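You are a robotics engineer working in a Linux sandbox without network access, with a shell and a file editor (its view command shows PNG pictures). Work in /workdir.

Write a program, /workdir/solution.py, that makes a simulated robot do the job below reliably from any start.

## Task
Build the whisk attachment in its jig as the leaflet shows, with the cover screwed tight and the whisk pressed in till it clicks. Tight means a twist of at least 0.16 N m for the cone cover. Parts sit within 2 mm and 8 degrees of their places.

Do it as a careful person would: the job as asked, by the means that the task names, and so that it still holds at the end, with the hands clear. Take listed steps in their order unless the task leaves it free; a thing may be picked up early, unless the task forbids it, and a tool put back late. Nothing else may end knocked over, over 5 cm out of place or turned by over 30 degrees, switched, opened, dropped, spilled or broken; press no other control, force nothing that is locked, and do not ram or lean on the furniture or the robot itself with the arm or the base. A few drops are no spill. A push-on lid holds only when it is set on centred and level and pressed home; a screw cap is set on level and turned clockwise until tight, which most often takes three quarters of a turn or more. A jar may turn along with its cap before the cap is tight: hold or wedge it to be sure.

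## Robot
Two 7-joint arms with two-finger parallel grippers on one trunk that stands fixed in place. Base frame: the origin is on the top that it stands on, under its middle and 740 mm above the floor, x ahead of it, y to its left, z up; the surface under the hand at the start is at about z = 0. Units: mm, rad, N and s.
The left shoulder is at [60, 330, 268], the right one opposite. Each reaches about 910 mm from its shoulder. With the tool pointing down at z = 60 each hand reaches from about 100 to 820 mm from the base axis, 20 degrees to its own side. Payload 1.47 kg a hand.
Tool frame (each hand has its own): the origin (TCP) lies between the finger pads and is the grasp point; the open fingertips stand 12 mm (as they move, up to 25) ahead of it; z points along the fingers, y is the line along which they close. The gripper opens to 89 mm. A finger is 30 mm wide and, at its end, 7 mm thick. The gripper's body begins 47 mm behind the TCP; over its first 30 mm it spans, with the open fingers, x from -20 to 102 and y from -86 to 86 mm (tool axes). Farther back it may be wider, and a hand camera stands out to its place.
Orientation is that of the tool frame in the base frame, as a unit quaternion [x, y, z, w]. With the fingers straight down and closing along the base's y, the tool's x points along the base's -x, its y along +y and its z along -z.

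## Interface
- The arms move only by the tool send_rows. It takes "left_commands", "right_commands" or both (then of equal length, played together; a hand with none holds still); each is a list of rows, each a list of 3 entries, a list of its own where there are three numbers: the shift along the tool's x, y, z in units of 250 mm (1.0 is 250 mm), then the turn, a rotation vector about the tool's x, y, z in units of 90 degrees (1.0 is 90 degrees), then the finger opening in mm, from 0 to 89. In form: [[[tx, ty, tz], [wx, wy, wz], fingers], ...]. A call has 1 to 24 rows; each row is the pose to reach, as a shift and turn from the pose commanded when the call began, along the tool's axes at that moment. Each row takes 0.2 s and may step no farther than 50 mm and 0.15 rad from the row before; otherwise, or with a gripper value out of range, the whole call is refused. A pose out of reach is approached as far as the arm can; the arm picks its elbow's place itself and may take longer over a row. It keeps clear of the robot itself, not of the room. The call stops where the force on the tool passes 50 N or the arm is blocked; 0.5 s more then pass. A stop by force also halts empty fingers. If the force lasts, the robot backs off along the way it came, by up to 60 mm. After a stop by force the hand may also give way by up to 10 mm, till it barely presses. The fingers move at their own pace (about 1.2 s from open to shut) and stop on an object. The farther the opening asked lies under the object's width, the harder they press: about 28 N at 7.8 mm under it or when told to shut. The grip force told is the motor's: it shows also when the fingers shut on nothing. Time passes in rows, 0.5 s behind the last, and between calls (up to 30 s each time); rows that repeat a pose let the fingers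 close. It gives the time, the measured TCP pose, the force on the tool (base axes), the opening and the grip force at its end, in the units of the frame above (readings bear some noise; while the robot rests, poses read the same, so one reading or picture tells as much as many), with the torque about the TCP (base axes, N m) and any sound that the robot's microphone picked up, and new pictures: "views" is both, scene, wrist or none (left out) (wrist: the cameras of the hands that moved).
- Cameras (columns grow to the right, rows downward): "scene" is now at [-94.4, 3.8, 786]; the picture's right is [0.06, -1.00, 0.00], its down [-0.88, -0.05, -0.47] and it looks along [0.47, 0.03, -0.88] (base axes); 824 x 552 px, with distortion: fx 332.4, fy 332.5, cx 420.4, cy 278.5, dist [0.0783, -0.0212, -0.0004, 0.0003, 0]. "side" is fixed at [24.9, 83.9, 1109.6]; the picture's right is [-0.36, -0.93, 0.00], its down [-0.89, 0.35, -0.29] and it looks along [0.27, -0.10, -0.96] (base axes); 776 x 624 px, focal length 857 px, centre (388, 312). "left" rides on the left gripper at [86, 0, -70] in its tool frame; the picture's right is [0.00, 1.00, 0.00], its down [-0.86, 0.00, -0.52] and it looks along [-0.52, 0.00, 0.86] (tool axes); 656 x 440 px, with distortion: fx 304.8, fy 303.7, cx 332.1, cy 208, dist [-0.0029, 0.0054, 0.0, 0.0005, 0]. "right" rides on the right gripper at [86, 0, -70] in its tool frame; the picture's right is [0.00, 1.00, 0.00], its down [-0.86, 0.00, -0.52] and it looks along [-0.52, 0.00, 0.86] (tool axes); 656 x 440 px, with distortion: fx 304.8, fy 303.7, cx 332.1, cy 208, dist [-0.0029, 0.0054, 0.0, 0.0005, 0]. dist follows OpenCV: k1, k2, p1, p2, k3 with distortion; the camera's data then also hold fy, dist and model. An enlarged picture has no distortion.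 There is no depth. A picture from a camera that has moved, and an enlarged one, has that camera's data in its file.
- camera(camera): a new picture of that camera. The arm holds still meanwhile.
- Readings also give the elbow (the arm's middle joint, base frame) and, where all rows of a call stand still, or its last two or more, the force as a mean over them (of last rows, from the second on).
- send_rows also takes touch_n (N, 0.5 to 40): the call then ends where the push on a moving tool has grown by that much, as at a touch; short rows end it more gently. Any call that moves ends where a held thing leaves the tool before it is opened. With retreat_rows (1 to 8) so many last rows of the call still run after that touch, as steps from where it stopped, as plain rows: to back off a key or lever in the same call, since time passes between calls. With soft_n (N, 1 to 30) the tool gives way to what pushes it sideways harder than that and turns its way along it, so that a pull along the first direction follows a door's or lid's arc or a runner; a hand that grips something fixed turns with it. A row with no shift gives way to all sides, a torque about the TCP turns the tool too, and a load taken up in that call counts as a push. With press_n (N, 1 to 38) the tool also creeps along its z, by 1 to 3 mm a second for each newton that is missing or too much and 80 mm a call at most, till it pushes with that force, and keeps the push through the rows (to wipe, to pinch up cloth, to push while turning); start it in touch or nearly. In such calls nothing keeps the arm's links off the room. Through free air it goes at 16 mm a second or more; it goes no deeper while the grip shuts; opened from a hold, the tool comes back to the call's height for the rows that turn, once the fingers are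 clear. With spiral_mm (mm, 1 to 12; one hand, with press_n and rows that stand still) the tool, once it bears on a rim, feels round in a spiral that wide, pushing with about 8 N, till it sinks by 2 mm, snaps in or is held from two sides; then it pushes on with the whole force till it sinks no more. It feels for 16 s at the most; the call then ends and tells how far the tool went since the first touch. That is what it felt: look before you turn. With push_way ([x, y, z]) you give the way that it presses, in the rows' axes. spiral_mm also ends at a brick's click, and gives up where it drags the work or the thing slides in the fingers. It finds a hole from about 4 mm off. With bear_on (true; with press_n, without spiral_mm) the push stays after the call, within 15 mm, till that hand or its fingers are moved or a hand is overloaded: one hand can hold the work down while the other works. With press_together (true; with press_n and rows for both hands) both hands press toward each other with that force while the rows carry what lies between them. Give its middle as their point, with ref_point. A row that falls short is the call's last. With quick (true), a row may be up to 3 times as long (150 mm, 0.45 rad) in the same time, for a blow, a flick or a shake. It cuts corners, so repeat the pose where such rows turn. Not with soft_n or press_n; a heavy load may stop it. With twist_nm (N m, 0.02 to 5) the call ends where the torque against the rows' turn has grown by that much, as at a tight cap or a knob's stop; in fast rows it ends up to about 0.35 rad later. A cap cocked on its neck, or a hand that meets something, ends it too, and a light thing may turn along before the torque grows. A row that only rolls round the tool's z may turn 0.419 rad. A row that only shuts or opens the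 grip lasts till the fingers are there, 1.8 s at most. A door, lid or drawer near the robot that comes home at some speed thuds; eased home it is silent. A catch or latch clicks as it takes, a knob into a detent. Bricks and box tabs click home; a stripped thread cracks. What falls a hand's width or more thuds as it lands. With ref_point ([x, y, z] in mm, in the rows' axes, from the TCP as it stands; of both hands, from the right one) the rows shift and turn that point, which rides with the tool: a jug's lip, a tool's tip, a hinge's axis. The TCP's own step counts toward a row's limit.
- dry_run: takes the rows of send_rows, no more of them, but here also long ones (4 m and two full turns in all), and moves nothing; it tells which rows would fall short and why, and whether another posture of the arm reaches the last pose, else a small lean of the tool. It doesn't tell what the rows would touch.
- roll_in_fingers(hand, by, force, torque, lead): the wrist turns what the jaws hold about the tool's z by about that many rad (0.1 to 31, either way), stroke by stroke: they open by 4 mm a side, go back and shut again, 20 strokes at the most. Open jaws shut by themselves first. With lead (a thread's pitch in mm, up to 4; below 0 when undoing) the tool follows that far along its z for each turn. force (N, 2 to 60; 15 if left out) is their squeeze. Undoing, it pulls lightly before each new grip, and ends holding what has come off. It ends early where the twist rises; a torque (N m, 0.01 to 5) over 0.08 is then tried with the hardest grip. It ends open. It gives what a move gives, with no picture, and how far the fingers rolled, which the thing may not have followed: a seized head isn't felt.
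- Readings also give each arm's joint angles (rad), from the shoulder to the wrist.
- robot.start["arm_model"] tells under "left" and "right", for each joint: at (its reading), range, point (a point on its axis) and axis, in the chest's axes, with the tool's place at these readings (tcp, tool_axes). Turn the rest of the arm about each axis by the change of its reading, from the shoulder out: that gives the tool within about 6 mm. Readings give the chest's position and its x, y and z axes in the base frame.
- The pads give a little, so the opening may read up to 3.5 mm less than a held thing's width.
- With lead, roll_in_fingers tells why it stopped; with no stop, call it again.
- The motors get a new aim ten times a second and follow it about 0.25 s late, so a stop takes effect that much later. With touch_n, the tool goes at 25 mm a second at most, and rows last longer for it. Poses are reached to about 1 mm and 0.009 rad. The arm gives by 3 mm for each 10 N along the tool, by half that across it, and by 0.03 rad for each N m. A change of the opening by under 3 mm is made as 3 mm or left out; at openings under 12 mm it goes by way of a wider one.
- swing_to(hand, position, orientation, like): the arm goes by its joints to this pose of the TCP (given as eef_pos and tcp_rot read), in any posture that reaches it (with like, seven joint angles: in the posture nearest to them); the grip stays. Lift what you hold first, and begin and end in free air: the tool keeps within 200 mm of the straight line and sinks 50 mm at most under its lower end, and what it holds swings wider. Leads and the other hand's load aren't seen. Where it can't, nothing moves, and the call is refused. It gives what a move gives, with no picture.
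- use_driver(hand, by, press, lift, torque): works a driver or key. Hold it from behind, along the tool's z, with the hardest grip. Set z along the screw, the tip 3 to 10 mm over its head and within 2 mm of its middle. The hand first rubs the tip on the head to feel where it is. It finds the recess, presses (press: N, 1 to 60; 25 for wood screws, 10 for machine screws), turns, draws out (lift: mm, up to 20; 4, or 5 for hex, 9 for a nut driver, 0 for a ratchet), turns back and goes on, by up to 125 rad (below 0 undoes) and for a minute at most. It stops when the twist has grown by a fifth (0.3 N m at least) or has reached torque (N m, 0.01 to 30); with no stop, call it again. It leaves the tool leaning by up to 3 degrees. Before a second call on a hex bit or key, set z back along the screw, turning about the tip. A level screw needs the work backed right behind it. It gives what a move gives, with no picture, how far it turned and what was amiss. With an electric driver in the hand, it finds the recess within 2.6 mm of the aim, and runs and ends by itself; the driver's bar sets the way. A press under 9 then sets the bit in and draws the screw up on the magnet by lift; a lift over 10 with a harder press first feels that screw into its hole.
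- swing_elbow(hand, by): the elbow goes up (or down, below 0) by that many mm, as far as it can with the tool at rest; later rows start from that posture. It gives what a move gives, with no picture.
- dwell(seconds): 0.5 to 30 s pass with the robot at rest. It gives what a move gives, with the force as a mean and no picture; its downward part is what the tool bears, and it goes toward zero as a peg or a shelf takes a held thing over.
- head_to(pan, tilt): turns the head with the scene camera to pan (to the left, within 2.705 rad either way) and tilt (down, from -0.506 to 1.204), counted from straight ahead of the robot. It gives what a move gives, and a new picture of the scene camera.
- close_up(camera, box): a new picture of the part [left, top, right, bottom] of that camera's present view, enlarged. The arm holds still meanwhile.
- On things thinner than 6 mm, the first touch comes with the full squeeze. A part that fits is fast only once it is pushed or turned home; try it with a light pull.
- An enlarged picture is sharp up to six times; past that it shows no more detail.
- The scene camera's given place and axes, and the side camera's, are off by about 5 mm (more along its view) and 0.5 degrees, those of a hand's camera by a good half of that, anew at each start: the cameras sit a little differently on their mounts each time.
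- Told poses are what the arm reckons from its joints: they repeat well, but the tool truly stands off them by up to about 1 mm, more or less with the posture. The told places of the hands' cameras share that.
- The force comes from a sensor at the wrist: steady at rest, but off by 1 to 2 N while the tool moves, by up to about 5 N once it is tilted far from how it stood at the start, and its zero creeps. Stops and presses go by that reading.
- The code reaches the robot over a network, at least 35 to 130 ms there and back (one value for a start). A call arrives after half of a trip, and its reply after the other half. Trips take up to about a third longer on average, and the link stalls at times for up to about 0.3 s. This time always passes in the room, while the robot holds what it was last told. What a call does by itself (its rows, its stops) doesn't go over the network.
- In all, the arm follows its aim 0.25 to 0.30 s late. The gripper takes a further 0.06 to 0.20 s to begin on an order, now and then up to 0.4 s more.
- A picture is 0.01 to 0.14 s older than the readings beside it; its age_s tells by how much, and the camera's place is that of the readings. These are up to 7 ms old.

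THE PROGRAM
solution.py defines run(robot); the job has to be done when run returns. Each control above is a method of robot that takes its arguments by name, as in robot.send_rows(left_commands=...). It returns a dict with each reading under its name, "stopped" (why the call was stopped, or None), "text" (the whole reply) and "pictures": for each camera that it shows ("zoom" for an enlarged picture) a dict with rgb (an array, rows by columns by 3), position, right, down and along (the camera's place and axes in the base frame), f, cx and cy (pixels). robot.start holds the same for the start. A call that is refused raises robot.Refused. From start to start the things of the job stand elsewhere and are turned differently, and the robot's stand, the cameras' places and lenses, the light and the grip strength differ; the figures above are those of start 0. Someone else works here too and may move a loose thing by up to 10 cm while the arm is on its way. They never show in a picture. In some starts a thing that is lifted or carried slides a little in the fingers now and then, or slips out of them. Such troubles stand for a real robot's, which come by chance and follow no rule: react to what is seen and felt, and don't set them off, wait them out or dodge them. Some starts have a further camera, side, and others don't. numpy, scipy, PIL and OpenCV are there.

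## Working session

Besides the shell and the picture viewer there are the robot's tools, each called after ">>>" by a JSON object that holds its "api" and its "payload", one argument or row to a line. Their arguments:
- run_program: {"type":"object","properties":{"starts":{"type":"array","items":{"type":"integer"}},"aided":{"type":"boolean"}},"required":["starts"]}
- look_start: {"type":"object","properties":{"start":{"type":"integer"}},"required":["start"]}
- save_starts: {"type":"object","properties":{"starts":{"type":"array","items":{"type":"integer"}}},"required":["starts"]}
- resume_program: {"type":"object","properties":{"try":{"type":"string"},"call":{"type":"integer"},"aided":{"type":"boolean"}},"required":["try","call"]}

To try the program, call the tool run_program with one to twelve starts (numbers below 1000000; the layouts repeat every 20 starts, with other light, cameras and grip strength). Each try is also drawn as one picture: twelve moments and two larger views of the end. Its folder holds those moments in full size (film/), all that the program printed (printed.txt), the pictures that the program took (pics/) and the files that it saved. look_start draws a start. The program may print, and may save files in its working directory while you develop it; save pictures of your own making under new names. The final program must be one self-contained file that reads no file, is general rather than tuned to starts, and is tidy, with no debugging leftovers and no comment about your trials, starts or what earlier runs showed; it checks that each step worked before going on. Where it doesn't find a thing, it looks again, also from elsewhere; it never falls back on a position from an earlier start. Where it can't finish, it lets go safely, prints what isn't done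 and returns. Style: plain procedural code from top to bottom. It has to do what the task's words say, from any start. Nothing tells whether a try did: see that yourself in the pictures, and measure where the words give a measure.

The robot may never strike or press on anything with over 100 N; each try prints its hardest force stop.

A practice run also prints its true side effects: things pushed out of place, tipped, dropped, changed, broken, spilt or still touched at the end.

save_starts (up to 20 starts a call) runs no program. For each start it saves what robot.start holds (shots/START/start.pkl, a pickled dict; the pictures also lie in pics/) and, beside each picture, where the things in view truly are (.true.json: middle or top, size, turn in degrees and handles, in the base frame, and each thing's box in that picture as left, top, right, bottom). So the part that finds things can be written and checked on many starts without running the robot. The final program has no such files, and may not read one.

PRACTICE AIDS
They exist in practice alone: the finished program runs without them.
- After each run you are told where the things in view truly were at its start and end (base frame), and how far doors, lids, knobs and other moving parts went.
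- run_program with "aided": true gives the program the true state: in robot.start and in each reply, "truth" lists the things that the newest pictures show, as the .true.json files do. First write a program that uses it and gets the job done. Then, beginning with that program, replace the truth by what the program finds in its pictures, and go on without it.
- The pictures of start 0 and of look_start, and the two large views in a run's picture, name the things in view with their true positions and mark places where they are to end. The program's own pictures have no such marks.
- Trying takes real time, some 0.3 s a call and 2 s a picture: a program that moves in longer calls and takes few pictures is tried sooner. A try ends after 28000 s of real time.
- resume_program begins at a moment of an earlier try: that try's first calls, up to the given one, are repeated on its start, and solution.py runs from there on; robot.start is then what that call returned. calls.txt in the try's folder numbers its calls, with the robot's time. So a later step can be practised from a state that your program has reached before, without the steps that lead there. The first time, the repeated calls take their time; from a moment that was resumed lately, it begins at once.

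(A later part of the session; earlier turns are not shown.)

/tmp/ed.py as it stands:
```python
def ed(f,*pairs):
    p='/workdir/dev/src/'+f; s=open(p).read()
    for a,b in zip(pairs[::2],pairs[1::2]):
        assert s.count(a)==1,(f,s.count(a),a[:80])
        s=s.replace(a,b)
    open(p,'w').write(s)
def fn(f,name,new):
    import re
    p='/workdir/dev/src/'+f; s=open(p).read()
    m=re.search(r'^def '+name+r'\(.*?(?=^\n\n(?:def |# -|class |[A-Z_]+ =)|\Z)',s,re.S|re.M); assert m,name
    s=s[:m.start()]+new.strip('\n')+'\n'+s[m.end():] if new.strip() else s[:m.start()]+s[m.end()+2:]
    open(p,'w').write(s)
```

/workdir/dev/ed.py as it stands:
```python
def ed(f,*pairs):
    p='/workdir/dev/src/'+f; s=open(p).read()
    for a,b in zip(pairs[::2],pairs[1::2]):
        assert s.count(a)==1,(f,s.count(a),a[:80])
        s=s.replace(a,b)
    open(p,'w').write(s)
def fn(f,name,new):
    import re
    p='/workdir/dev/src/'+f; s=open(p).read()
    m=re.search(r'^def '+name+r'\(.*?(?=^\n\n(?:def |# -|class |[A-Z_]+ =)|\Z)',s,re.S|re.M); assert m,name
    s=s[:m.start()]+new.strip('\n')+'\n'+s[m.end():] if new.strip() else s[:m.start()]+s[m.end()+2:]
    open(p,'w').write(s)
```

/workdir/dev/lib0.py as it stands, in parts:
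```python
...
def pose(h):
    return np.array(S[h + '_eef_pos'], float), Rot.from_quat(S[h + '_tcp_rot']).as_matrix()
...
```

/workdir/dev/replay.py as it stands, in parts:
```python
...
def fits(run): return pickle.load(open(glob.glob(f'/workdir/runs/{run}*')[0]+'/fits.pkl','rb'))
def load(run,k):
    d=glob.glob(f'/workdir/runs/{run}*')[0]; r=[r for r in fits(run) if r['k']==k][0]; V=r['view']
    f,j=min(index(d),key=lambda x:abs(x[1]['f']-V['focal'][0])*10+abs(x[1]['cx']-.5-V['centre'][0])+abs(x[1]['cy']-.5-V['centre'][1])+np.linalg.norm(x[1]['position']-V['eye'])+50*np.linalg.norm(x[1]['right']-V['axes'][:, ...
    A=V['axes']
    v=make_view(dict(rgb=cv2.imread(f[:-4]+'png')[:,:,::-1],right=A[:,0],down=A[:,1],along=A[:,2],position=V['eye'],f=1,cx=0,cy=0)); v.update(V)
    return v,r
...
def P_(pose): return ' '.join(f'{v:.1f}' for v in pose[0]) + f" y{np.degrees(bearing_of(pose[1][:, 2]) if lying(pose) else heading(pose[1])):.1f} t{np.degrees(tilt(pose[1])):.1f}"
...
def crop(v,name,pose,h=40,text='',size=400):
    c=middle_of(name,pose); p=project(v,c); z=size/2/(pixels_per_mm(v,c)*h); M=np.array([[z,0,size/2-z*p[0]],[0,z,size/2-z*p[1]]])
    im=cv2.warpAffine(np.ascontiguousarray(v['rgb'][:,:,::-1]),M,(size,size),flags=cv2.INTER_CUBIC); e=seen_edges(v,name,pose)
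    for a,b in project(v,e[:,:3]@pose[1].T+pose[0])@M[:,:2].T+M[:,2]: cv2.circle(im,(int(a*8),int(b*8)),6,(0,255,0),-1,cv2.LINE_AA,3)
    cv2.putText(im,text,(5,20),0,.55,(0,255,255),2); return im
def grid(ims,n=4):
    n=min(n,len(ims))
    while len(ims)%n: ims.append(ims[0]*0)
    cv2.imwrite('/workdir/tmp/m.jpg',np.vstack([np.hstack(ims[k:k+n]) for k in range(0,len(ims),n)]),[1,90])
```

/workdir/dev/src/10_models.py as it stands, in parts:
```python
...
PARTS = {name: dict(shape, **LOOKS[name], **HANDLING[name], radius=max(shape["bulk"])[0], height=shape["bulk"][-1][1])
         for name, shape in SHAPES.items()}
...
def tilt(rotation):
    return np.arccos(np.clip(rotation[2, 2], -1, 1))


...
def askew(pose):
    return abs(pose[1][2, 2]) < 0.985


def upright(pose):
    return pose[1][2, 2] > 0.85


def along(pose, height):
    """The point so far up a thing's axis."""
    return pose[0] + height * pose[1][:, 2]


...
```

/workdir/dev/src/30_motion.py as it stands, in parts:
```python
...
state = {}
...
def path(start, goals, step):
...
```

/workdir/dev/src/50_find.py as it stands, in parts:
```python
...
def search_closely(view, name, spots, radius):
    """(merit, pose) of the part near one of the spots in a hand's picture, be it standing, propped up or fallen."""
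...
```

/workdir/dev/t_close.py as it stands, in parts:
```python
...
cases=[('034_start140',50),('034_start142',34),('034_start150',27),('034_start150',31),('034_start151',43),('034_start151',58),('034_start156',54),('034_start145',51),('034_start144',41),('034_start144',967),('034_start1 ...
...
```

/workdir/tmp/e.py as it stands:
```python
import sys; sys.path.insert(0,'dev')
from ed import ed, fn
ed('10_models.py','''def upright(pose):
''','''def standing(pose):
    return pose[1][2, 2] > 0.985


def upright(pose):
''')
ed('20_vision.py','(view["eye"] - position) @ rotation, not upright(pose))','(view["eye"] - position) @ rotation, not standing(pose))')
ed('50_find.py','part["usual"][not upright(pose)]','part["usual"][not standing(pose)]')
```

```bash
cd /workdir && sed -n 330,650p dev/src/60_steps.py; cat dev/src/70_job.py
```

```text
def mates(name):
    """The fitted parts that a part's place is told from."""
    names = {"cup": [], "bush": ["cup"], "sun pinion": ["bush"], "carrier": ["bush"],
             "planet": ["sun pinion", "carrier"], "ring gear": ["planet"], "spindle": ["planet"]}.get(name, ["spindle"])
    return [thing for thing in state["fitted"] if thing["name"] in names]


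def follow_planets(view, planets):
    """Turns the planets' noted places round the sun pinion to where the picture shows the first of them."""
    hub, (position, rotation) = last_fitted("sun pinion")["pose"][0], planets[0]["pose"]
    found, _ = max((locate(view, "planet", (hub + spin(turn) @ (position - hub), rotation), 2.5)
                    for turn in np.radians(np.r_[-60:61:10])), key=lambda result: result[1])
    turn = spin(bearing_of(found[0] - hub) - bearing_of(position - hub))
    for thing in planets:
        thing["pose"] = (hub + turn @ (thing["pose"][0] - hub), thing["pose"][1])


def measure_mates(robot, hand):
    """Measures anew, in one picture, what the held part is to go on."""
    held = state[hand]["held"]
    things, jig = mates(held["name"]), state[hand]["jig"]
    if not things:
        view = dict(hand_view(robot, hand, jig[0], 70), solids=[(held["name"], held_pose(hand))])
        pose, share = locate(view, "jig", jig, 2)
        state[hand]["jig"] = pose if share > 0.5 else jig
        return
    top = along(things[0]["pose"], PARTS[things[0]["name"]]["height"] * 0.7)
    view = hand_view(robot, hand, np.r_[jig[0][:2], top[2]], 34)
    if things[0]["name"] == "planet" and locate(view, "planet", things[0]["pose"], 2.5)[1] < 0.6:
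        follow_planets(view, things)
    for thing in things:
        view["solids"] = [(other["name"], other["pose"]) for other in state["fitted"] if other is not thing]
        view["solids"].append((held["name"], held_pose(hand)))
        guess = (np.r_[thing["pose"][0][:2], PARTS[thing["name"]]["seat"]], spin(heading(thing["pose"][1])))
        pose, share = locate(view, thing["name"], guess, 3, rise=1.5)
        if share > 0.35:
            thing["pose"] = pose


def mean_angle(angles, folds):
    return np.angle(np.exp(1j * folds * np.array(angles)).sum()) / folds


def place_of(hand, name):
    """Where the part goes: the middle of its underside, and the heading it needs (None, if any will do)."""
    jig, seat = state[hand]["jig"], PARTS[name]["seat"]
    if name == "cup":
        return np.r_[jig[0][:2], seat], heading(jig[1]) + QUARTER
    poses = [thing["pose"] for thing in mates(name)]
    if name == "planet":
        sun, carrier = poses
        taken = [thing["pose"][0][:2] for thing in state["fitted"] if thing["name"] == "planet"]
        pins = [(carrier[0] + carrier[1] @ spot)[:2] for spot in PIN_SPOTS]
        pin = min((pin for pin in pins if all(np.linalg.norm(pin - spot) > 8 for spot in taken)),
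                  key=lambda pin: abs(wrap(bearing_of(pin - carrier[0][:2]) - heading(jig[1]) - 1)))
        return np.r_[pin, seat], 2 * bearing_of(pin - sun[0][:2]) - heading(sun[1]) + TURN / 24
    middle = np.mean([along(pose, PARTS[thing["name"]]["height"]) for pose, thing in zip(poses, mates(name))], 0)
    angles = [bearing_of(pose[0] - middle) for pose in poses]
    turn = None
    if name == "ring gear":
        turn = mean_angle([angle + (heading(pose[1]) - angle) / 3 for angle, pose in zip(angles, poses)], 36)
    if name == "spindle":
        turn = mean_angle(angles, 3)
    return np.r_[middle[:2], seat], turn


def fitting_yaw(hand, name, spot, turn, near):
    """The hand's yaw for fitting the held part, as near as can be to the given one."""
    if turn is None:
        return near
    now = heading(tool_axes([0, 0, 0, 0, upright_lean(hand)]) @ state[hand]["held"]["pose"][1])
    yaws = wrist_yaws(hand, spot, turn - now, TURN / PARTS[name]["folds"])
    if name == "planet":
        slant = np.abs(wrap(yaws - bearing_of(spot - last_fitted("carrier")["pose"][0]), TURN / 2))
        yaws = yaws[np.abs(slant - np.radians(50)) <= np.radians(15.1)]
    return yaws[np.abs(yaws - near).argmin()]


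def line_up(robot, hand, turned):
    """Brings the held part beside its place, measures both, and takes it over the place.  The hand stands so much
    turned from its easiest yaw.  Gives its pose with the part seated."""
    name, width = state[hand]["held"]["name"], reading(hand, "width")
    spot, turn = place_of(hand, name)
    yaw = fitting_yaw(hand, name, spot, turn, easy_yaw(hand, spot) + SIDE[hand] * turned)
    back = spin(yaw) @ [max(35, PARTS[name]["radius"] + 16), 0, 0]
    look = carrying(hand, np.r_[spot[:2], stack_top() + 12] + back, yaw, 0)
    travel(robot, hand, lifted_clear(hand, look, width, 6))
    check_held(robot, hand)
    if abs(upright_lean(hand)) > 0.2:
        raise Trouble(f"the {name} has tipped in the fingers")
    measure_mates(robot, hand)
    spot, turn = place_of(hand, name)
    lean = upright_lean(hand) if abs(upright_lean(hand)) > 0.06 else 0
    seated = carrying(hand, spot, fitting_yaw(hand, name, spot, turn, yaw), lean)
    over = raised(seated, stack_top() + 4 - spot[2])
    stopped = move(robot, hand, [np.r_[over[:2], here(hand)[2], over[3:]], over], step=20, rest=2)
    if stopped:
        raise Trouble(stopped)
    return seated


def lower(robot, hand, seated):
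    """Lowers the held part into its place, feeling for the way in where it catches.  Says whether it went in."""
    part = PARTS[state[hand]["held"]["name"]]
    goal = raised(seated, part.get("release", part["seat"] - 1.5) - part["seat"])
    depth = seated[2] + part.get("release", part.get("thread", part["seat"])) - part["seat"] + 1.8
    depth += 4 * ("squeeze" in part)
    move(robot, hand, [goal], step=3, touch_n=7)
    if here(hand)[2] > depth:
        send(robot, hand, still(state[hand]["opening"], 4), press_n=8, spiral_mm=2)
    if here(hand)[2] > depth:
        move(robot, hand, [np.r_[here(hand)[:2], goal[2:]]], step=3, touch_n=7)
    return here(hand)[2] <= depth


def look_at_fitted(robot, hand, name, pose):
    """Looks with the empty hand, from a second side if need be, for the part at this pose on the jig.
    Gives where it is (None, if it isn't there) and whether that is its place."""
    top, seen = max(stack_top(), pose[0][2] + PARTS[name]["height"]), None
    nearest = here(hand)[3] if np.linalg.norm(here(hand)[:2] - pose[0][:2]) < 60 else easy_yaw(hand, pose[0])
    for yaw in (nearest, nearest + np.sign(easy_yaw(hand, pose[0]) + SIDE[hand] - nearest)):
        look = np.r_[pose[0][:2], top + 40, yaw, 0] + np.r_[spin(yaw) @ [38, 0, 0], 0, 0]
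        if np.linalg.norm(here(hand)[:2] - pose[0][:2]) < 60:
            move(robot, hand, [raised(here(hand), look[2] - here(hand)[2]), look], step=25, rest=2)
        else:
            travel(robot, hand, look, OPEN)
        view = part_view(robot, hand, name, pose, 6)
        for rise in (0, 5):
            found, share = locate(view, name, (pose[0] + rise * UP, pose[1]), 3, rise=3, lean=0.03)
            if share > 0.5 and abs(found[0][2] - pose[0][2] - 0.6) < 2 and tilt(found[1]) < 0.11:
                return found, True
            if share > 0.6:
                seen = found
        if seen is None and name != "cup":
            merit, found = search_closely(view, name, [pose[0]], 10)
            seen = found if merit > 0.6 and tilt(found[1]) < 1.15 else None
    return seen, False


def stroke_seal(robot, hand, pose):
    """Strokes the high side of a seal that is cocked on the spindle's tip down and outward with the shut fingers."""
    slope = UP - pose[1][:, 2] * pose[1][2, 2]
    crest = along(pose, PARTS["seal"]["height"]) + SEAL_RIM * slope / np.linalg.norm(slope)
    level = along(last_fitted("spindle")["pose"], PARTS["spindle"]["height"] + 0.7)
    level = level + SEAL_RIM * spin(bearing_of(slope))[:, 0]
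    start, end = (np.r_[point + tip_reach(SHUT) * UP, here(hand)[3], 0] for point in (crest, level))
    start[2] = max(start[2], end[2])
    move(robot, hand, [raised(start, 8)], SHUT, rest=5)
    move(robot, hand, [raised(start, 1), end], step=1.5, touch_n=10)
    move(robot, hand, [raised(here(hand), 8)], step=8)
    send(robot, hand, still(30))


def settle(robot, hand, name, pose):
    """Looks at a part that should be at this pose on the jig, and levels it if it is the seal and cocked.
    Gives where it is (None, if it isn't there) and whether that is its place."""
    found, sits = look_at_fitted(robot, hand, name, pose)
    for _ in range(3):
        if name == "seal" and found and not sits and tilt(found[1]) > 0.05:
            stroke_seal(robot, hand, found)
            found, sits = look_at_fitted(robot, hand, name, pose)
    return found, sits


def fit_part(robot, hand):
    """Fits the held part and checks that it sits; where it doesn't, it is taken up and tried from another side."""
    name = state[hand]["held"]["name"]
    part = PARTS[name]
    for turned in (0, 0.7, -0.6, 1.4):
        seated = line_up(robot, hand, turned)
        if lower(robot, hand, seated):
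            released, (position, rotation) = here(hand), held_pose(hand)
            height = position[2] if name == "cover" else part["seat"]
            let_go(robot, hand)
            found, sits = settle(robot, hand, name, (np.r_[position[:2], height], spin(heading(rotation))))
            if sits:
                note_fitted(name, found)
                return
            if found is None:
                raise Trouble(f"the {name} isn't in its place")
            again = released + np.r_[middle_of(name, found) - middle_of(name, (position, rotation)), 0, 0]
            if askew(found):
                yaws = wrist_yaws(hand, position, bearing_of(found[1][:, 2]), TURN / 2)
                again[3] = yaws[np.abs(yaws - again[3]).argmin()]
            move(robot, hand, [np.r_[again[:2], here(hand)[2], again[3:]]], part["width"] + 7, step=20, rest=2)
            move(robot, hand, [again], step=4, touch_n=3)
            grip(robot, hand, name, found, part["hold"], part["width"])
        move(robot, hand, [lifted_clear(hand, here(hand), reading(hand, "width"), 6)], step=5)
    raise Trouble(f"the {name} doesn't go in")


def look_in_place(robot, name):
    """Looks whether a part that isn't on the bench has got into its place, or is caught over it.  Says whether so."""
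    hand = nearer_hand(state["jig"][0])
    spot, turn = place_of(hand, name)
    park(robot, OTHER[hand])
    found, sits = settle(robot, hand, name, (np.r_[spot[:2], PARTS[name].get("thread", spot[2])], spin(turn or 0)))
    if sits:
        note_fitted(name, found)
    elif found:
        state["loose"].append(dict(name=name, pose=found))
    return bool(found)


def twist_on(robot, hand, zero):
    """Turns the held cover on in small steps while the twist is rising.  Says whether it got tight."""
    for _ in range(5):
        roll(robot, hand, 0.08, 0.04, SHUT, press_n=5)
        if reading(hand, "wrist_torque")[2] - zero >= TIGHT:
            return True
    return False


def screw_cover(robot):
    """Turns the cover clockwise, stroke by stroke, until it is tight, and looks whether it is down."""
    hand = min(SIDE, key=lambda hand: np.linalg.norm(here(hand)[:2] - state["jig"][0][:2]))
    cover, part = last_fitted("cover"), PARTS["cover"]
    spot, opening, tight = cover["pose"][0], part["width"] + 9, False
    start = azimuth(hand, spot) + np.radians(168 * SIDE[hand] + 145)
    park(robot, OTHER[hand])
    for strokes in range(8):
        height = max(part["seat"], part["thread"] - THREAD_LEAD * state["turned"] / TURN)
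        pose = np.r_[spot[:2], height + part["hold"] + tip_reach(part["width"]), start, 0]
        if strokes:
            move(robot, hand, [np.r_[pose[:3], here(hand)[3], 0]], opening)
            roll(robot, hand, here(hand)[3] - start, 0.41, opening)
        else:
            travel(robot, hand, raised(pose, 50), opening)
        if move(robot, hand, [pose], step=5, touch_n=4, rest=1) and here(hand)[2] > pose[2] + 2:
            raise Trouble("the fingers met something on the way to the cover")
        zero = reading(hand, "wrist_torque")[2]
        send(robot, hand, still(SHUT))
        angle, rate = (5.0, 0.4) if state["turned"] < 6 else (3.5, 0.15)
        stopped = roll(robot, hand, angle, rate, SHUT, press_n=5, twist_nm=0.15)
        tight = (stopped or reading(hand, "wrist_torque")[2] - zero > 0.1) and twist_on(robot, hand, zero)
        state["turned"] += start - here(hand)[3]
        send(robot, hand, still(opening))
        if tight:
            break
    found, sits = look_at_fitted(robot, hand, "cover", (np.r_[spot[:2], part["seat"]], np.eye(3)))
    if not (tight and sits):
        raise Trouble("the cover isn't screwed down tight")
    cover["pose"], state["tight"] = found, True


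def press(robot, hand, force):
    """Pushes straight down with that force.  Says whether a click was heard."""
    way = (-UP @ measured_frame(hand)[1]).tolist()
    send(robot, hand, still(state[hand]["opening"], 6), press_n=force, push_way=way)
    return any(sound in str(state["readings"].get("heard")) for sound in ("snap", "click"))


def insert_whisk(robot, hand):
    """Stands the held whisk in the spindle and presses on it until it clicks, or slides in the fingers."""
    spot = place_of(hand, "whisk")[0]
    for yaw in whisk_yaws(hand):
        beside = np.r_[spot[:2], stack_top() + 10] + spin(yaw) @ [45, 55 * SIDE[hand], 0]
        look = carrying(hand, beside, yaw, upright_lean(hand))
        if in_reach(robot, hand, look, SHUT):
            break
    else:
        raise Trouble("the hand can't hold the whisk over the spindle")
    for _ in range(3):
        travel(robot, hand, look)
        check_held(robot, hand)
        if not 1.1 < upright_lean(hand) < 1.7:
            raise Trouble("the whisk has tipped in the fingers")
        measure_mates(robot, hand)
        seated = carrying(hand, place_of(hand, "whisk")[0], yaw, upright_lean(hand))
        move(robot, hand, [raised(seated, 22), raised(seated, 15)], step=20, rest=2)
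        move(robot, hand, [raised(seated, -4)], step=2, touch_n=3)
        if here(hand)[2] > seated[2] + 5:
            way = (-UP @ measured_frame(hand)[1]).tolist()
            send(robot, hand, still(SHUT, 4), press_n=8, spiral_mm=3, push_way=way)
            move(robot, hand, [np.r_[here(hand)[:2], seated[2] - 4, seated[3:]]], step=2, touch_n=3)
        if here(hand)[2] < seated[2] + 5:
            break
        move(robot, hand, [raised(here(hand), 12)], step=4)
    else:
        raise Trouble("the whisk doesn't go in")
    touching, (position, rotation) = here(hand), held_pose(hand)
    for force in (14, 20, 23, 26, 30):
        state["clicked"] = press(robot, hand, force)
        if state["clicked"] or here(hand)[2] < touching[2] - 4:
            break
    pose = (np.r_[position[:2], PARTS["whisk"]["seat"]], spin(heading(rotation)))
    state["fitted"].append(dict(name="whisk", pose=pose))
    state[hand]["held"] = None
    move(robot, hand, [np.r_[touching[:2], here(hand)[2] + 1, touching[3:]]], 40, rest=3)
    move(robot, hand, [here(hand) - np.r_[75 * tool_axes(here(hand))[:, 2], 0, 0]], step=15, rest=2)
    found, share = locate(part_view(robot, hand, "whisk", pose, 4), "whisk", pose, 3, rise=3, lean=0.03)
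    if share < 0.5 or abs(found[0][2] - pose[0][2]) > 4 or tilt(found[1]) > 0.12:
        state["fitted"].pop()
        state["clicked"] = False
        raise Trouble("the whisk doesn't stand in the spindle")
    last_fitted("whisk")["pose"] = found


def press_whisk_from_above(robot):
    """Takes the top of the whisk's balloon between the fingertips and presses on it until it clicks."""
    hand = min(SIDE, key=lambda hand: np.linalg.norm(here(hand)[:2] - state["jig"][0][:2]))
    spot = place_of(hand, "whisk")[0]
    top = np.r_[spot + UP * (PARTS["whisk"]["height"] + tip_reach(16)), easy_yaw(hand, spot), 0]
    park(robot, OTHER[hand])
    travel(robot, hand, raised(top, 15), 16)
    move(robot, hand, [raised(top, -12)], step=2, touch_n=3)
    state["clicked"] = any(press(robot, hand, force) for force in (14, 22, 28, 34))
    move(robot, hand, [here(hand)], 36, rest=2)
    move(robot, hand, [raised(top, 25)], step=8)
    if not state["clicked"]:
        raise Trouble("the whisk didn't click")


# ---------------------------------------------------------------- the job

MOST_TROUBLES = 14


def begin(robot):
    state.clear()
    state.update({"readings": robot.start, "jig": None, "pan": 0.0, "furniture": np.zeros((0, 4)), "loose": [],
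                  "fitted": [], "looked in vain": [], "surveyed": False, "whisk moved": False, "turned": 0.0,
                  "untouched": False, "last had": {}, "tight": False, "clicked": False})
    for hand in SIDE:
        picture = robot.start["pictures"][hand]
        state[hand] = dict(yaw=0.0, opening=OPEN, mount=np.zeros(6), jig=None, held=None,
                           size=np.array(picture["rgb"].shape[1::-1], float),
                           lens=dict(focal=np.full(2, picture["f"]), centre=np.array([picture["cx"], picture["cy"]])))
        state[hand]["out of reach"] = []


def seek(robot, name):
    """Looks for a part that the head's camera didn't show: in its place, where it was lost, on the jig, under the
    whisk and all round."""
    lost = name in state["last had"] and name != "whisk"
    if lost and (look_in_place(robot, name) or any(look_closely(robot, name, centre)
                                                   for centre in (state["jig"][0], state["last had"][name]))):
        return
    may_hide = loose_ones("whisk") and not state["whisk moved"]
    if (lost or not may_hide) and look_around(robot, name):
        return
    if not may_hide:
        state["looked in vain"] = []
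        raise Trouble(f"the {name} is nowhere to be seen")
    hand, taken = take(robot, loose_ones("whisk")[0])
    put_down(robot, hand)
    state["whisk moved"] = taken == "whisk"


def next_part(robot, name):
    """Fits the next part, or sets down anew what is in its way or wasn't taken as fitting needs."""
    thing = min(loose_ones(name), key=lambda thing: np.linalg.norm(thing["pose"][0] - state["jig"][0]))
    hand, taken = take(robot, thing)
    lean = upright_lean(hand)
    if taken == name != "whisk" and abs(lean) < 0.12:
        fit_part(robot, hand)
    elif taken == name == "whisk" and 1.3 < lean < 1.65 and reading(hand, "width") < 20 and whisk_yaws(hand):
        insert_whisk(robot, hand)
    else:
        put_down(robot, hand)


def next_step(robot):
    for hand in SIDE:
        if state[hand]["held"]:
            put_down(robot, hand)
    wanted = ORDER[len(state["fitted"]):][:1]
    if not state["surveyed"] or (wanted and not loose_ones(wanted[0]) and not state["untouched"]):
        survey(robot)
    if len(state["fitted"]) > ORDER.index("cover") and not state["tight"]:
        screw_cover(robot)
    elif not wanted:
        press_whisk_from_above(robot)
    elif loose_ones(wanted[0]):
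        next_part(robot, wanted[0])
    else:
        seek(robot, wanted[0])


def finish(robot):
    """Lets go of what a hand still holds, takes both hands clear and says what isn't done."""
    for hand in SIDE:
        try:
            if state[hand]["held"]:
                put_down(robot, hand)
        except (Trouble, robot.Refused):
            move(robot, hand, [raised(here(hand), -here(hand)[2])], step=8, touch_n=3)
            let_go(robot, hand)
        try:
            park(robot, hand)
        except (Trouble, robot.Refused) as trouble:
            print(f"The {hand} hand isn't parked: {trouble}")
    undone = ([f"fit the {name}" for name in ORDER[len(state["fitted"]):]]
              + ["screw the cover tight"] * (not state["tight"]) + ["click the whisk in"] * (not state["clicked"]))
    print("Not done: " + ", ".join(undone) if undone else "Done: the cover is tight and the whisk has clicked in.")


def work(robot):
    troubles = 0
    for _ in range(60):
        if state["clicked"] or troubles == MOST_TROUBLES:
            break
        try:
            next_step(robot)
        except (Trouble, robot.Refused) as trouble:
            print(f"Looking again: {trouble}")
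            troubles += 1
            state["surveyed"] = False
    finish(robot)


def run(robot):
    begin(robot)
    work(robot)
```

```bash
cd /workdir && cat dev/replay.py && cat dev/t_close.py && cat tmp/g.py && cat dev/drops.py && cat dev/debug.py && python -c "
import pickle
for c in pickle.load(open('tmp/cases.pkl','rb')): print(c)"
```

```text
import pickle,glob,cv2,json,os,numpy as np,functools,sys,time
src=''.join(open(f).read() for f in sorted(glob.glob('/workdir/dev/src/*.py'))); exec(src)
@functools.lru_cache(None)
def index(d): return [(f,json.load(open(f))) for f in glob.glob(d+'/pics/*zoom.json')]
@functools.lru_cache(None)
def fits(run): return pickle.load(open(glob.glob(f'/workdir/runs/{run}*')[0]+'/fits.pkl','rb'))
def load(run,k):
    d=glob.glob(f'/workdir/runs/{run}*')[0]; r=[r for r in fits(run) if r['k']==k][0]; V=r['view']
    f,j=min(index(d),key=lambda x:abs(x[1]['f']-V['focal'][0])*10+abs(x[1]['cx']-.5-V['centre'][0])+abs(x[1]['cy']-.5-V['centre'][1])+np.linalg.norm(x[1]['position']-V['eye'])+50*np.linalg.norm(x[1]['right']-V['axes'][:,0]))
    A=V['axes']
    v=make_view(dict(rgb=cv2.imread(f[:-4]+'png')[:,:,::-1],right=A[:,0],down=A[:,1],along=A[:,2],position=V['eye'],f=1,cx=0,cy=0)); v.update(V)
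    return v,r
def overlay(v,name,pose,text='',zoom=1):
    im=cv2.resize(v['rgb'][:,:,::-1],None,fx=zoom,fy=zoom,interpolation=cv2.INTER_CUBIC); e=seen_edges(v,name,pose)
    for a,b in (project(v,e[:,:3]@pose[1].T+pose[0])+.5)*zoom-.5: cv2.circle(im,(int(a*8),int(b*8)),6,(0,255,0),-1,cv2.LINE_AA,3)
    cv2.putText(im,text,(100*zoom,20),0,.6,(0,255,255),2); return im
def montage(ims,n=3,W=520):
    ims=[cv2.resize(i[:,(i.shape[1]-int(i.shape[0]*1.1))//2:][:,:int(i.shape[0]*1.1)],(W,int(W/1.1)),interpolation=cv2.INTER_AREA) for i in ims]
    n=min(n,len(ims))
    while len(ims)%n: ims.append(ims[0]*0)
    cv2.imwrite('/workdir/tmp/m.jpg',np.vstack([np.hstack(ims[k:k+n]) for k in range(0,len(ims),n)]),[1,90])
def P_(pose): return ' '.join(f'{v:.1f}' for v in pose[0]) + f" y{np.degrees(bearing_of(pose[1][:, 2]) if lying(pose) else heading(pose[1])):.1f} t{np.degrees(tilt(pose[1])):.1f}"
def wide(run,call):
    v=pickle.load(open(glob.glob(f'/workdir/runs/{run}*')[0]+f'/wide{call:04d}.pkl','rb')); v['image']=cv2.GaussianBlur(16*np.sqrt(v['rgb'].astype(np.float32)+4),(0,0),1.0); return v
def crop(v,name,pose,h=40,text='',size=400):
    c=middle_of(name,pose); p=project(v,c); z=size/2/(pixels_per_mm(v,c)*h); M=np.array([[z,0,size/2-z*p[0]],[0,z,size/2-z*p[1]]])
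    im=cv2.warpAffine(np.ascontiguousarray(v['rgb'][:,:,::-1]),M,(size,size),flags=cv2.INTER_CUBIC); e=seen_edges(v,name,pose)
    for a,b in project(v,e[:,:3]@pose[1].T+pose[0])@M[:,:2].T+M[:,2]: cv2.circle(im,(int(a*8),int(b*8)),6,(0,255,0),-1,cv2.LINE_AA,3)
    cv2.putText(im,text,(5,20),0,.55,(0,255,255),2); return im
def grid(ims,n=4):
    n=min(n,len(ims))
    while len(ims)%n: ims.append(ims[0]*0)
    cv2.imwrite('/workdir/tmp/m.jpg',np.vstack([np.hstack(ims[k:k+n]) for k in range(0,len(ims),n)]),[1,90])
exec(open('/workdir/dev/replay.py').read())
cases=[('034_start140',50),('034_start142',34),('034_start150',27),('034_start150',31),('034_start151',43),('034_start151',58),('034_start156',54),('034_start145',51),('034_start144',41),('034_start144',967),('034_start150',787),('034_start155',970),('034_start155',805),('034_start156',213),('034_start150',170),('034_start141',110),('034_start156',119),('034_start156',121)]
state.update(fitted=[],loose=[]); ims=[]
for run,k in cases:
    v,r=load(run,k); name=r['name']; c=middle_of(name,r['out']); t=time.time()
    spot=np.r_[c[:2],76 if k in(119,121) else 0]
    m,p=search_closely(v,name,[spot],14); print(run,k,name,round(m,2),P_(p),round(time.time()-t,1))
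    ims.append(crop(v,name,p,PARTS[name]['radius']+15,f"{run[-3:]} {k} {m:.2f} t{np.degrees(tilt(p[1])):.0f}",260))
grid(ims,6)
import sys; sys.path.insert(0,'dev')
exec(open('dev/replay.py').read())
def show(run,call,name,n=12,key=None):
    state.clear(); state.update(pickle.load(open(glob.glob(f'runs/{run}*')[0]+f'/state_{call}.pkl','rb')))
    t=min(loose_ones(name),key=lambda t:upright(t['pose'])); print(P_(t['pose']))
    ch=grasp_choices(t)
    for c in (sorted(ch,key=key) if key else ch)[:n]:
        h=c['hold']; print(c['hand'],f"cost {c['cost']:.0f} gap {c['gap']:.1f} h{h['height']} turn {h['turn']:.1f} lean {h['lean']} yaw {np.degrees(c['pose'][3]):.0f} open {c['opening']:.0f}",c['pose'][:3].round(1))
    return t
if __name__=='__main__':
    show('047_start212',221,'planet'); print(); show('047_start212',221,'planet',8,lambda c:-c['gap'])
    f=state['furniture']; print(f[(np.abs(f[:,1]+100)<12)&(f[:,0]>500)&(f[:,0]<570)].round(1))

# ======== dev only: drops parts on purpose to exercise the recovery
_D = dict(rng=None, plan={}, gone=0.0, was=None)
def _inject(r, kw):
    hand = 'left' if 'left_commands' in kw else 'right'; rows = kw[hand + '_commands']; held = state[hand]['held']
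    if _D['rng'] is None:
        _D['rng'] = np.random.default_rng(int(abs(np.sum(r.start['pictures']['scene']['rgb'].astype(int)))) + DROP_SEED)
        _D['plan'] = {n: _D['rng'].uniform(*DROP_RANGE) for n in PARTS if _D['rng'].random() < DROP_P.get(n, DROP_P['*'])}
        L('PLAN', {k: round(v) for k, v in _D['plan'].items()})
    if not held: _D['gone'] = 0.0; return None
    if held['name'] not in _D['plan'] or 'press_n' in kw: return None
    pts = np.array([[0, 0, 0]] + [row[0] for row in rows]) * 250
    run = _D['gone'] + np.linalg.norm(np.diff(pts, axis=0), axis=1).cumsum()
    _D['gone'] = run[-1]
    if run[-1] < _D['plan'][held['name']]: return None
    k = int(np.argmax(run >= _D['plan'].pop(held['name'])))
    k = max(k - 1, 0)
    wide = min(float(reading(hand, 'width')) + 7, 89)
    new = rows[:k] + [[a, b, wide] for a, b, _ in (rows + rows[-1:] * 3)[k:min(k + 3, 24)]]
    r.send_rows(**{hand + '_commands': new}); _n[0] += 1
    out = r.send_rows(**{hand + '_commands': still(state[hand]['opening'])})
    L('DROPPED', held['name'], 'row', k, 'of', len(rows), out[hand + '_eef_pos'], 'w', out[hand + '_width'], out.get('heard'))
    if held['name'] != 'seal' and out[hand + '_width'] < 1.5: out['stopped'] = 'the held thing left the tool'
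    return out
DROP_SEED, DROP_RANGE, DROP_P = 2, (40, 280), {"*": 0.4}

# ======== dev wrapper
import pickle, time, base64, traceback
_log = open('log.txt', 'w', buffering=1); _n = [0]; _rec = []; _quiet = [0]
def L(*a):
    print(f'[{_n[0]}]', *[np.round(x, 2).tolist() if isinstance(x, (np.ndarray, float)) else x for x in a], file=_log)
def P_(pose): return ' '.join(f'{v:.1f}' for v in pose[0]) + f" y{np.degrees(bearing_of(pose[1][:, 2]) if lying(pose) else heading(pose[1])):.1f} t{np.degrees(tilt(pose[1])):.1f}"
class _Rob:
    def __init__(s, r): s._r = r; s.start = r.start; s.Refused = r.Refused
    def __getattr__(s, k):
        def f(**kw):
            _n[0] += 1
            try: r = (k == 'send_rows' and '_inject' in globals() and _inject(s._r, kw)) or getattr(s._r, k)(**kw)
            except s.Refused as e:
                L('REFUSED', k, str(e)[:300]); raise
            if k == 'dry_run': L('dry', r["text"][:420].replace('hand would fall short','').replace('no clear posture reaches the last pose from here','NP'))
            elif k not in ('close_up', 'camera'):
                h = kw.get('hand') or ('left' if 'left_commands' in kw else 'right')
                extra = [l for l in r['text'].split('\n') if not l.startswith(('time_s', 'left_', 'right_', 'chest', 'head pan')) and 'joints allow' not in l]
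                extra = ' | '.join(extra).replace("the force on the tool changed by as much as was asked; the commanded pose now lies on the row's line, as far along as the tool got", 'TOUCH')
                m = measured_pose_of(r, h)
                L(k[:4], h[0], r['time_s'], *r[h + '_eef_pos'], m, 'F', *r[h + '_wrist_force'], 'T', r[h + '_wrist_torque'][2], 'q', *[round(x, 1) for x in r[h + '_joint angles']], 'g', r[h + '_grasp_force'], 'w', r[h + '_width'], ' '.join(f'{a[:5]}={b}' for a, b in kw.items() if isinstance(b, (int, float))), extra)
            return r
        return f
def measured_pose_of(r, h):
    a = Rotation.from_quat(r[h + '_tcp_rot']).as_matrix()
    return f"y{np.degrees(np.arctan2(-a[0,1],a[1,1])):.1f} l{np.degrees(np.arctan2(a[2,0],-a[2,2])):.1f}"
_make_view = make_view
def make_view(picture, position=None):
    v = _make_view(picture, position); v['call'] = _n[0]; return v
_k = [0]
def _show(view, name, pose, out, share, a=(), k={}, tag='fit'):
    _k[0] += 1
    L('  ' + tag, _k[0], name, P_(out), 's', float(share))
    im = view['rgb'][:, :, ::-1].copy()
    e = seen_edges(view, name, out)
    if len(e):
        for u, v in project(view, e[:, :3] @ out[1].T + out[0]): cv2.circle(im, (int(u * 8), int(v * 8)), 6, (0, 255, 0), -1, cv2.LINE_AA, 3)
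    cv2.putText(im, f'{_k[0]} c{_n[0]} {name} {share:.2f}', (100, 20), 0, 0.6, (0, 255, 255), 2)
    cv2.imwrite(f'fit{_k[0]:03d}.jpg', im)
    _rec.append(dict(k=_k[0], name=name, pose=pose, out=out, share=share, a=a, kw=k, view={q: view[q] for q in ('eye', 'axes', 'focal', 'centre', 'call', 'fingers', 'solids', 'bench') if q in view}))
_fit = fit
def fit(view, name, pose, *a, **k):
    out, share = _fit(view, name, pose, *a, **k)
    if not _quiet[0] and view['rgb'].shape[1] < 2000: _show(view, name, pose, out, share, a, k)
    return out, share
_search = search
def search(view, name, spot, radius, slant):
    _quiet[0] += 1
    try: merit, pose = _search(view, name, spot, radius, slant)
    finally: _quiet[0] -= 1
    if view['rgb'].shape[1] < 2000: _show(view, name, pose, pose, merit, (spot, radius, slant), {}, 'srch')
    return merit, pose
_search_whisk = search_whisk
def search_whisk(view, *a):
    merit, pose = _search_whisk(view, *a)
    if view['rgb'].shape[1] < 2000: L('  srchw', P_(pose), float(merit))
    return merit, pose
_note_parts = note_parts
def note_parts(view, flat, free):
    t0 = time.process_time(); had = len(state['loose'])
    _note_parts(view, flat, free)
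    im = view['rgb'][:, :, ::-1].copy()
    for t in state['loose']:
        e = seen_edges(view, t['name'], t['pose'])
        for u, v in project(view, e[:, :3] @ t['pose'][1].T + t['pose'][0]): cv2.circle(im, (int(u * 8), int(v * 8)), 5, (0, 255, 0), -1, cv2.LINE_AA, 3)
        cv2.putText(im, t['name'], tuple(int(x) for x in project(view, t['pose'][0]) + [15, 25]), 0, 0.7, (0, 255, 255), 2)
    cv2.imwrite(f'wide{_n[0]:04d}.jpg', im, [1, 80])
    pickle.dump(dict({q: w for q, w in view.items() if q not in ('image', 'fields')}, state={k: v for k, v in state.items() if k not in ('readings', 'plain')}, had=had), open(f'wide{_n[0]:04d}.pkl', 'wb'))
    L('NOTED', f'{time.process_time() - t0:.0f}s', '; '.join(f"{t['name']} {t['pose'][0][0]:.0f} {t['pose'][0][1]:.0f}" + ('' if upright(t['pose']) else f" T{np.degrees(tilt(t['pose'][1])):.0f}") for t in state['loose'][had:]), 'MISSING', missing_parts())
def _traced(name):
    inner = globals()[name]
    def outer(*a, **k):
        L('>>', name, *[x['name'] if isinstance(x, dict) else x for x in a[1:] if isinstance(x, (str, dict, float, int))])
        return inner(*a, **k)
    globals()[name] = outer
for _f in 'survey look_around look_closely stroke_seal take put_down line_up screw_cover insert_whisk press_whisk_from_above look_in_place finish'.split(): _traced(_f)
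def mark(tag):
    L('MARK', tag)
    pickle.dump({k: ({q: w for q, w in v.items() if q != 'pictures'} if k == 'readings' else np.uint8(np.minimum(v, 255)) if k == 'plain' else v) for k, v in state.items()}, open(f'state_{_n[0]}.pkl', 'wb'))
_next_step = next_step; _stuck = []
class _GiveUp(Exception): pass
def next_step(robot):
    try: _next_step(robot)
    except (Trouble, robot.Refused) as e:
        L('TROUBLE', str(e)[:300]); mark('trouble'); _stuck.append(len(state['fitted']))
        if 'nowhere' in str(e) or _stuck[-5:] == _stuck[-1:] * 5: raise _GiveUp()
        raise
    mark(f"{len(state['fitted'])} fitted")
_run = run
def run(robot):
    r = _Rob(robot)
    try:
        if RESUME:
            import zlib
            state.update(pickle.loads(zlib.decompress(base64.b64decode(RESUME[1])))); _n[0] = RESUME[0]
            globals().get('resumed', work)(r)
        else:
            _run(r)
    except _GiveUp: print('GAVE UP')
    except Exception:
        L('CRASH', traceback.format_exc()); raise
    finally:
        pickle.dump(_rec, open('fits.pkl', 'wb'))
MOST_TROUBLES = 30
('047_start208', 241, 'ring gear', [64, 65, 66, 67], 65)
('047_start208', 243, 'ring gear', [68, 69, 70, 71], 69)
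('047_start209', 187, 'ring gear', [58, 59, 60, 61], 59)
('047_start209', 189, 'ring gear', [62, 63, 64, 65], 63)
('047_start212', 218, 'planet', [68, 69, 70, 71], 71)
('047_start212', 221, 'planet', [72, 73, 74, 75], 75)
('047_start212', 239, 'planet', [86, 87, 88, 89], 87)
('047_start212', 261, 'planet', [98, 99, 100, 101], 99)
('047_start212', 283, 'planet', [116, 117, 118, 119], 119)
('048_start204', 205, 'planet', [64, 65, 66, 67], 67)
('048_start204', 215, 'planet', [72, 73, 74, 75], 73)
('048_start204', 237, 'planet', [80, 81, 82, 83], 83)
('048_start204', 248, 'planet', [94, 95, 96, 97], 97)
('048_start204', 276, 'planet', [106, 107, 108, 109], 109)
('048_start204', 375, 'planet', [123, 124, 125, 126], 124)
('048_start204', 387, 'planet', [131, 132, 133, 134], 132)
('048_start211', 199, 'planet', [57, 58, 59, 60], 60)
('048_start211', 205, 'planet', [61, 62, 63, 64], 64)
('048_start211', 231, 'planet', [73, 74, 75, 76], 76)
('048_start211', 237, 'planet', [77, 78, 79, 80], 80)
('048_start214', 259, 'planet', [79, 80, 81, 82], 82)
```

```bash
cd /workdir && export OMP_NUM_THREADS=1 && cat > dev/t_gear.py <<'E'
exec(open('/workdir/dev/replay.py').read())
state.update(fitted=[],loose=[]); ims=[]
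for run,call,name,ks,best in pickle.load(open('/workdir/tmp/cases.pkl','rb')):
    v,r=load(run,best); r0=[x for x in fits(run) if x['k']==ks[0]][0]
    spot,radius,_=r0['a']
    m,p=search_closely(v,name,[spot],radius); print(run,call,name,round(m,2),P_(p))
    ims.append(crop(v,name,p,PARTS[name]['radius']+10,f"{run[-3:]} {call} {m:.2f} t{np.degrees(tilt(p[1])):.0f}",220))
grid(ims,7)
E
python dev/t_gear.py; cp tmp/m.jpg tmp/m1.jpg; python tmp/e.py; echo; python dev/t_gear.py
```

```text
047_start208 241 ring gear 1.24 355.3 118.2 6.6 y97.5 t16.5
047_start208 243 ring gear 1.22 356.0 118.0 6.3 y87.9 t15.6
047_start209 187 ring gear 1.33 326.1 -137.2 4.8 y160.4 t11.0
047_start209 189 ring gear 1.32 325.8 -137.1 4.7 y160.5 t11.0
047_start212 218 planet 1.08 529.3 -104.5 7.9 y97.5 t91.1
047_start212 221 planet 1.03 528.8 -94.5 7.3 y-82.0 t90.1
047_start212 239 planet 0.94 527.7 -86.8 3.2 y-90.7 t24.7
047_start212 261 planet 1.03 528.3 -94.5 6.9 y-81.9 t90.2
047_start212 283 planet 1.09 528.7 -94.1 7.7 y-80.5 t88.9
048_start204 205 planet 1.05 515.5 98.8 7.4 y-47.7 t86.6
048_start204 215 planet 1.03 511.0 103.5 2.1 y-49.6 t15.5
048_start204 237 planet 1.02 515.4 98.9 7.4 y-47.7 t88.9
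048_start204 248 planet 1.04 522.5 91.2 7.9 y132.3 t92.3
048_start204 276 planet 1.03 515.1 98.6 7.4 y-47.9 t88.9
048_start204 375 planet 1.01 510.9 103.4 1.8 y-48.3 t13.2
048_start204 387 planet 1.07 511.8 103.4 1.6 y-49.1 t12.1
048_start211 199 planet 1.11 337.9 -139.1 7.5 y-117.8 t90.0
048_start211 205 planet 1.11 338.1 -140.8 7.7 y-118.0 t91.1
048_start211 231 planet 1.07 338.2 -138.5 7.7 y-115.8 t88.9
048_start211 237 planet 1.13 338.0 -140.9 7.8 y-119.1 t91.1
048_start214 259 planet 1.08 399.5 -82.4 7.3 y-126.5 t87.7

047_start208 241 ring gear 0.67 355.3 118.2 6.7 y90.8 t16.6
047_start208 243 ring gear 0.65 356.0 117.5 6.8 y97.8 t16.6
047_start209 187 ring gear 0.64 326.1 -137.0 4.8 y168.2 t11.0
047_start209 189 ring gear 0.46 323.8 -137.2 2.0 y0.1 t4.5
047_start212 218 planet 1.08 529.3 -104.5 7.9 y97.5 t91.1
047_start212 221 planet 1.03 528.8 -94.5 7.3 y-82.0 t90.1
047_start212 239 planet 1.01 529.9 -104.6 7.3 y98.1 t89.9
047_start212 261 planet 1.03 528.3 -94.5 6.9 y-81.9 t90.2
047_start212 283 planet 1.09 528.7 -94.1 7.7 y-80.5 t88.9
048_start204 205 planet 1.05 515.5 98.8 7.4 y-47.7 t86.6
048_start204 215 planet 1.01 522.2 91.2 7.6 y132.2 t91.1
048_start204 237 planet 1.02 515.4 98.9 7.4 y-47.7 t88.9
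048_start204 248 planet 1.04 522.5 91.2 7.9 y132.3 t92.3
048_start204 276 planet 1.03 515.1 98.6 7.4 y-47.9 t88.9
048_start204 375 planet 0.98 521.9 91.5 7.6 y132.1 t91.1
048_start204 387 planet 0.98 522.3 91.6 7.6 y132.2 t91.1
048_start211 199 planet 1.11 337.9 -139.1 7.5 y-117.8 t90.0
048_start211 205 planet 1.11 338.1 -140.8 7.7 y-118.0 t91.1
048_start211 231 planet 1.07 338.2 -138.5 7.7 y-115.8 t88.9
048_start211 237 planet 1.13 338.0 -140.9 7.8 y-119.1 t91.1
048_start214 259 planet 1.08 399.5 -82.4 7.3 y-126.5 t87.7
```

```bash
cd /workdir && export OMP_NUM_THREADS=1 && cat > tmp/e.py <<'E'
import sys; sys.path.insert(0,'dev')
from ed import ed, fn
ed('10_models.py','''def standing(pose):
    return pose[1][2, 2] > 0.985


def upright(pose):
    return pose[1][2, 2] > 0.85
''','''def upright(pose):
    return pose[1][2, 2] > 0.85


def looks_fallen(name, pose):
    """Whether the thing shows the edges of a fallen one; a small gear does at a slight tilt."""
    return not upright(pose) or name in ("planet", "sun pinion") and askew(pose)
''')
ed('20_vision.py','not standing(pose))','looks_fallen(name, pose))')
ed('50_find.py','part["usual"][not standing(pose)]','part["usual"][int(looks_fallen(name, pose))]')
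E
python tmp/e.py; python dev/t_gear.py; cp tmp/m.jpg tmp/m1.jpg; python dev/t_close.py
```

```text
047_start208 241 ring gear 1.24 355.3 118.2 6.6 y97.5 t16.5
047_start208 243 ring gear 1.22 356.0 118.0 6.3 y87.9 t15.6
047_start209 187 ring gear 1.33 326.1 -137.2 4.8 y160.4 t11.0
047_start209 189 ring gear 1.32 325.8 -137.1 4.7 y160.5 t11.0
047_start212 218 planet 1.08 529.3 -104.5 7.9 y97.5 t91.1
047_start212 221 planet 1.03 528.8 -94.5 7.3 y-82.0 t90.1
047_start212 239 planet 1.01 529.9 -104.6 7.3 y98.1 t89.9
047_start212 261 planet 1.03 528.3 -94.5 6.9 y-81.9 t90.2
047_start212 283 planet 1.09 528.7 -94.1 7.7 y-80.5 t88.9
048_start204 205 planet 1.05 515.5 98.8 7.4 y-47.7 t86.6
048_start204 215 planet 1.01 522.2 91.2 7.6 y132.2 t91.1
048_start204 237 planet 1.02 515.4 98.9 7.4 y-47.7 t88.9
048_start204 248 planet 1.04 522.5 91.2 7.9 y132.3 t92.3
048_start204 276 planet 1.03 515.1 98.6 7.4 y-47.9 t88.9
048_start204 375 planet 0.98 521.9 91.5 7.6 y132.1 t91.1
048_start204 387 planet 0.98 522.3 91.6 7.6 y132.2 t91.1
048_start211 199 planet 1.11 337.9 -139.1 7.5 y-117.8 t90.0
048_start211 205 planet 1.11 338.1 -140.8 7.7 y-118.0 t91.1
048_start211 231 planet 1.07 338.2 -138.5 7.7 y-115.8 t88.9
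048_start211 237 planet 1.13 338.0 -140.9 7.8 y-119.1 t91.1
048_start214 259 planet 1.08 399.5 -82.4 7.3 y-126.5 t87.7
034_start140 50 planet 1.13 474.6 -120.6 7.7 y175.1 t88.9 1.0
034_start142 34 sun pinion 1.01 261.0 5.0 7.4 y-95.1 t88.9 1.9
034_start150 27 planet 1.08 434.9 86.3 7.3 y131.9 t90.0 0.9
034_start150 31 bush 0.87 422.5 53.1 7.5 y-84.3 t0.7 0.9
034_start151 43 sun pinion 1.11 88.5 -163.9 4.7 y-179.8 t78.5 1.8
034_start151 58 sun pinion 1.29 210.2 19.3 7.4 y-168.9 t90.0 1.9
034_start156 54 planet 0.98 428.0 121.7 7.7 y-0.9 t90.0 1.0
034_start145 51 planet 1.13 502.8 -220.5 8.0 y40.9 t92.3 1.0
034_start144 41 carrier 0.97 259.4 76.4 5.5 y46.2 t19.1 4.8
034_start144 967 carrier 0.96 258.6 76.4 5.3 y168.2 t17.8 7.1
034_start150 787 spindle 0.35 323.2 -40.0 19.6 y0.3 t102.6 2.5
034_start155 970 sun pinion 1.13 327.2 -145.1 7.4 y33.3 t88.9 2.4
034_start155 805 sun pinion 0.97 327.1 -145.2 8.2 y33.6 t91.1 2.6
034_start156 213 seal -0.14 347.7 26.6 7.0 y72.2 t41.9 0.7
034_start150 170 spindle 0.23 403.9 -45.7 15.3 y79.0 t47.1 2.7
034_start141 110 seal 0.57 430.0 -80.8 7.9 y-89.6 t48.8 0.6
034_start156 119 seal 0.84 333.1 51.4 82.3 y-156.0 t36.1 3.2
034_start156 121 seal 0.74 331.5 50.3 83.0 y-162.2 t30.1 3.2
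```

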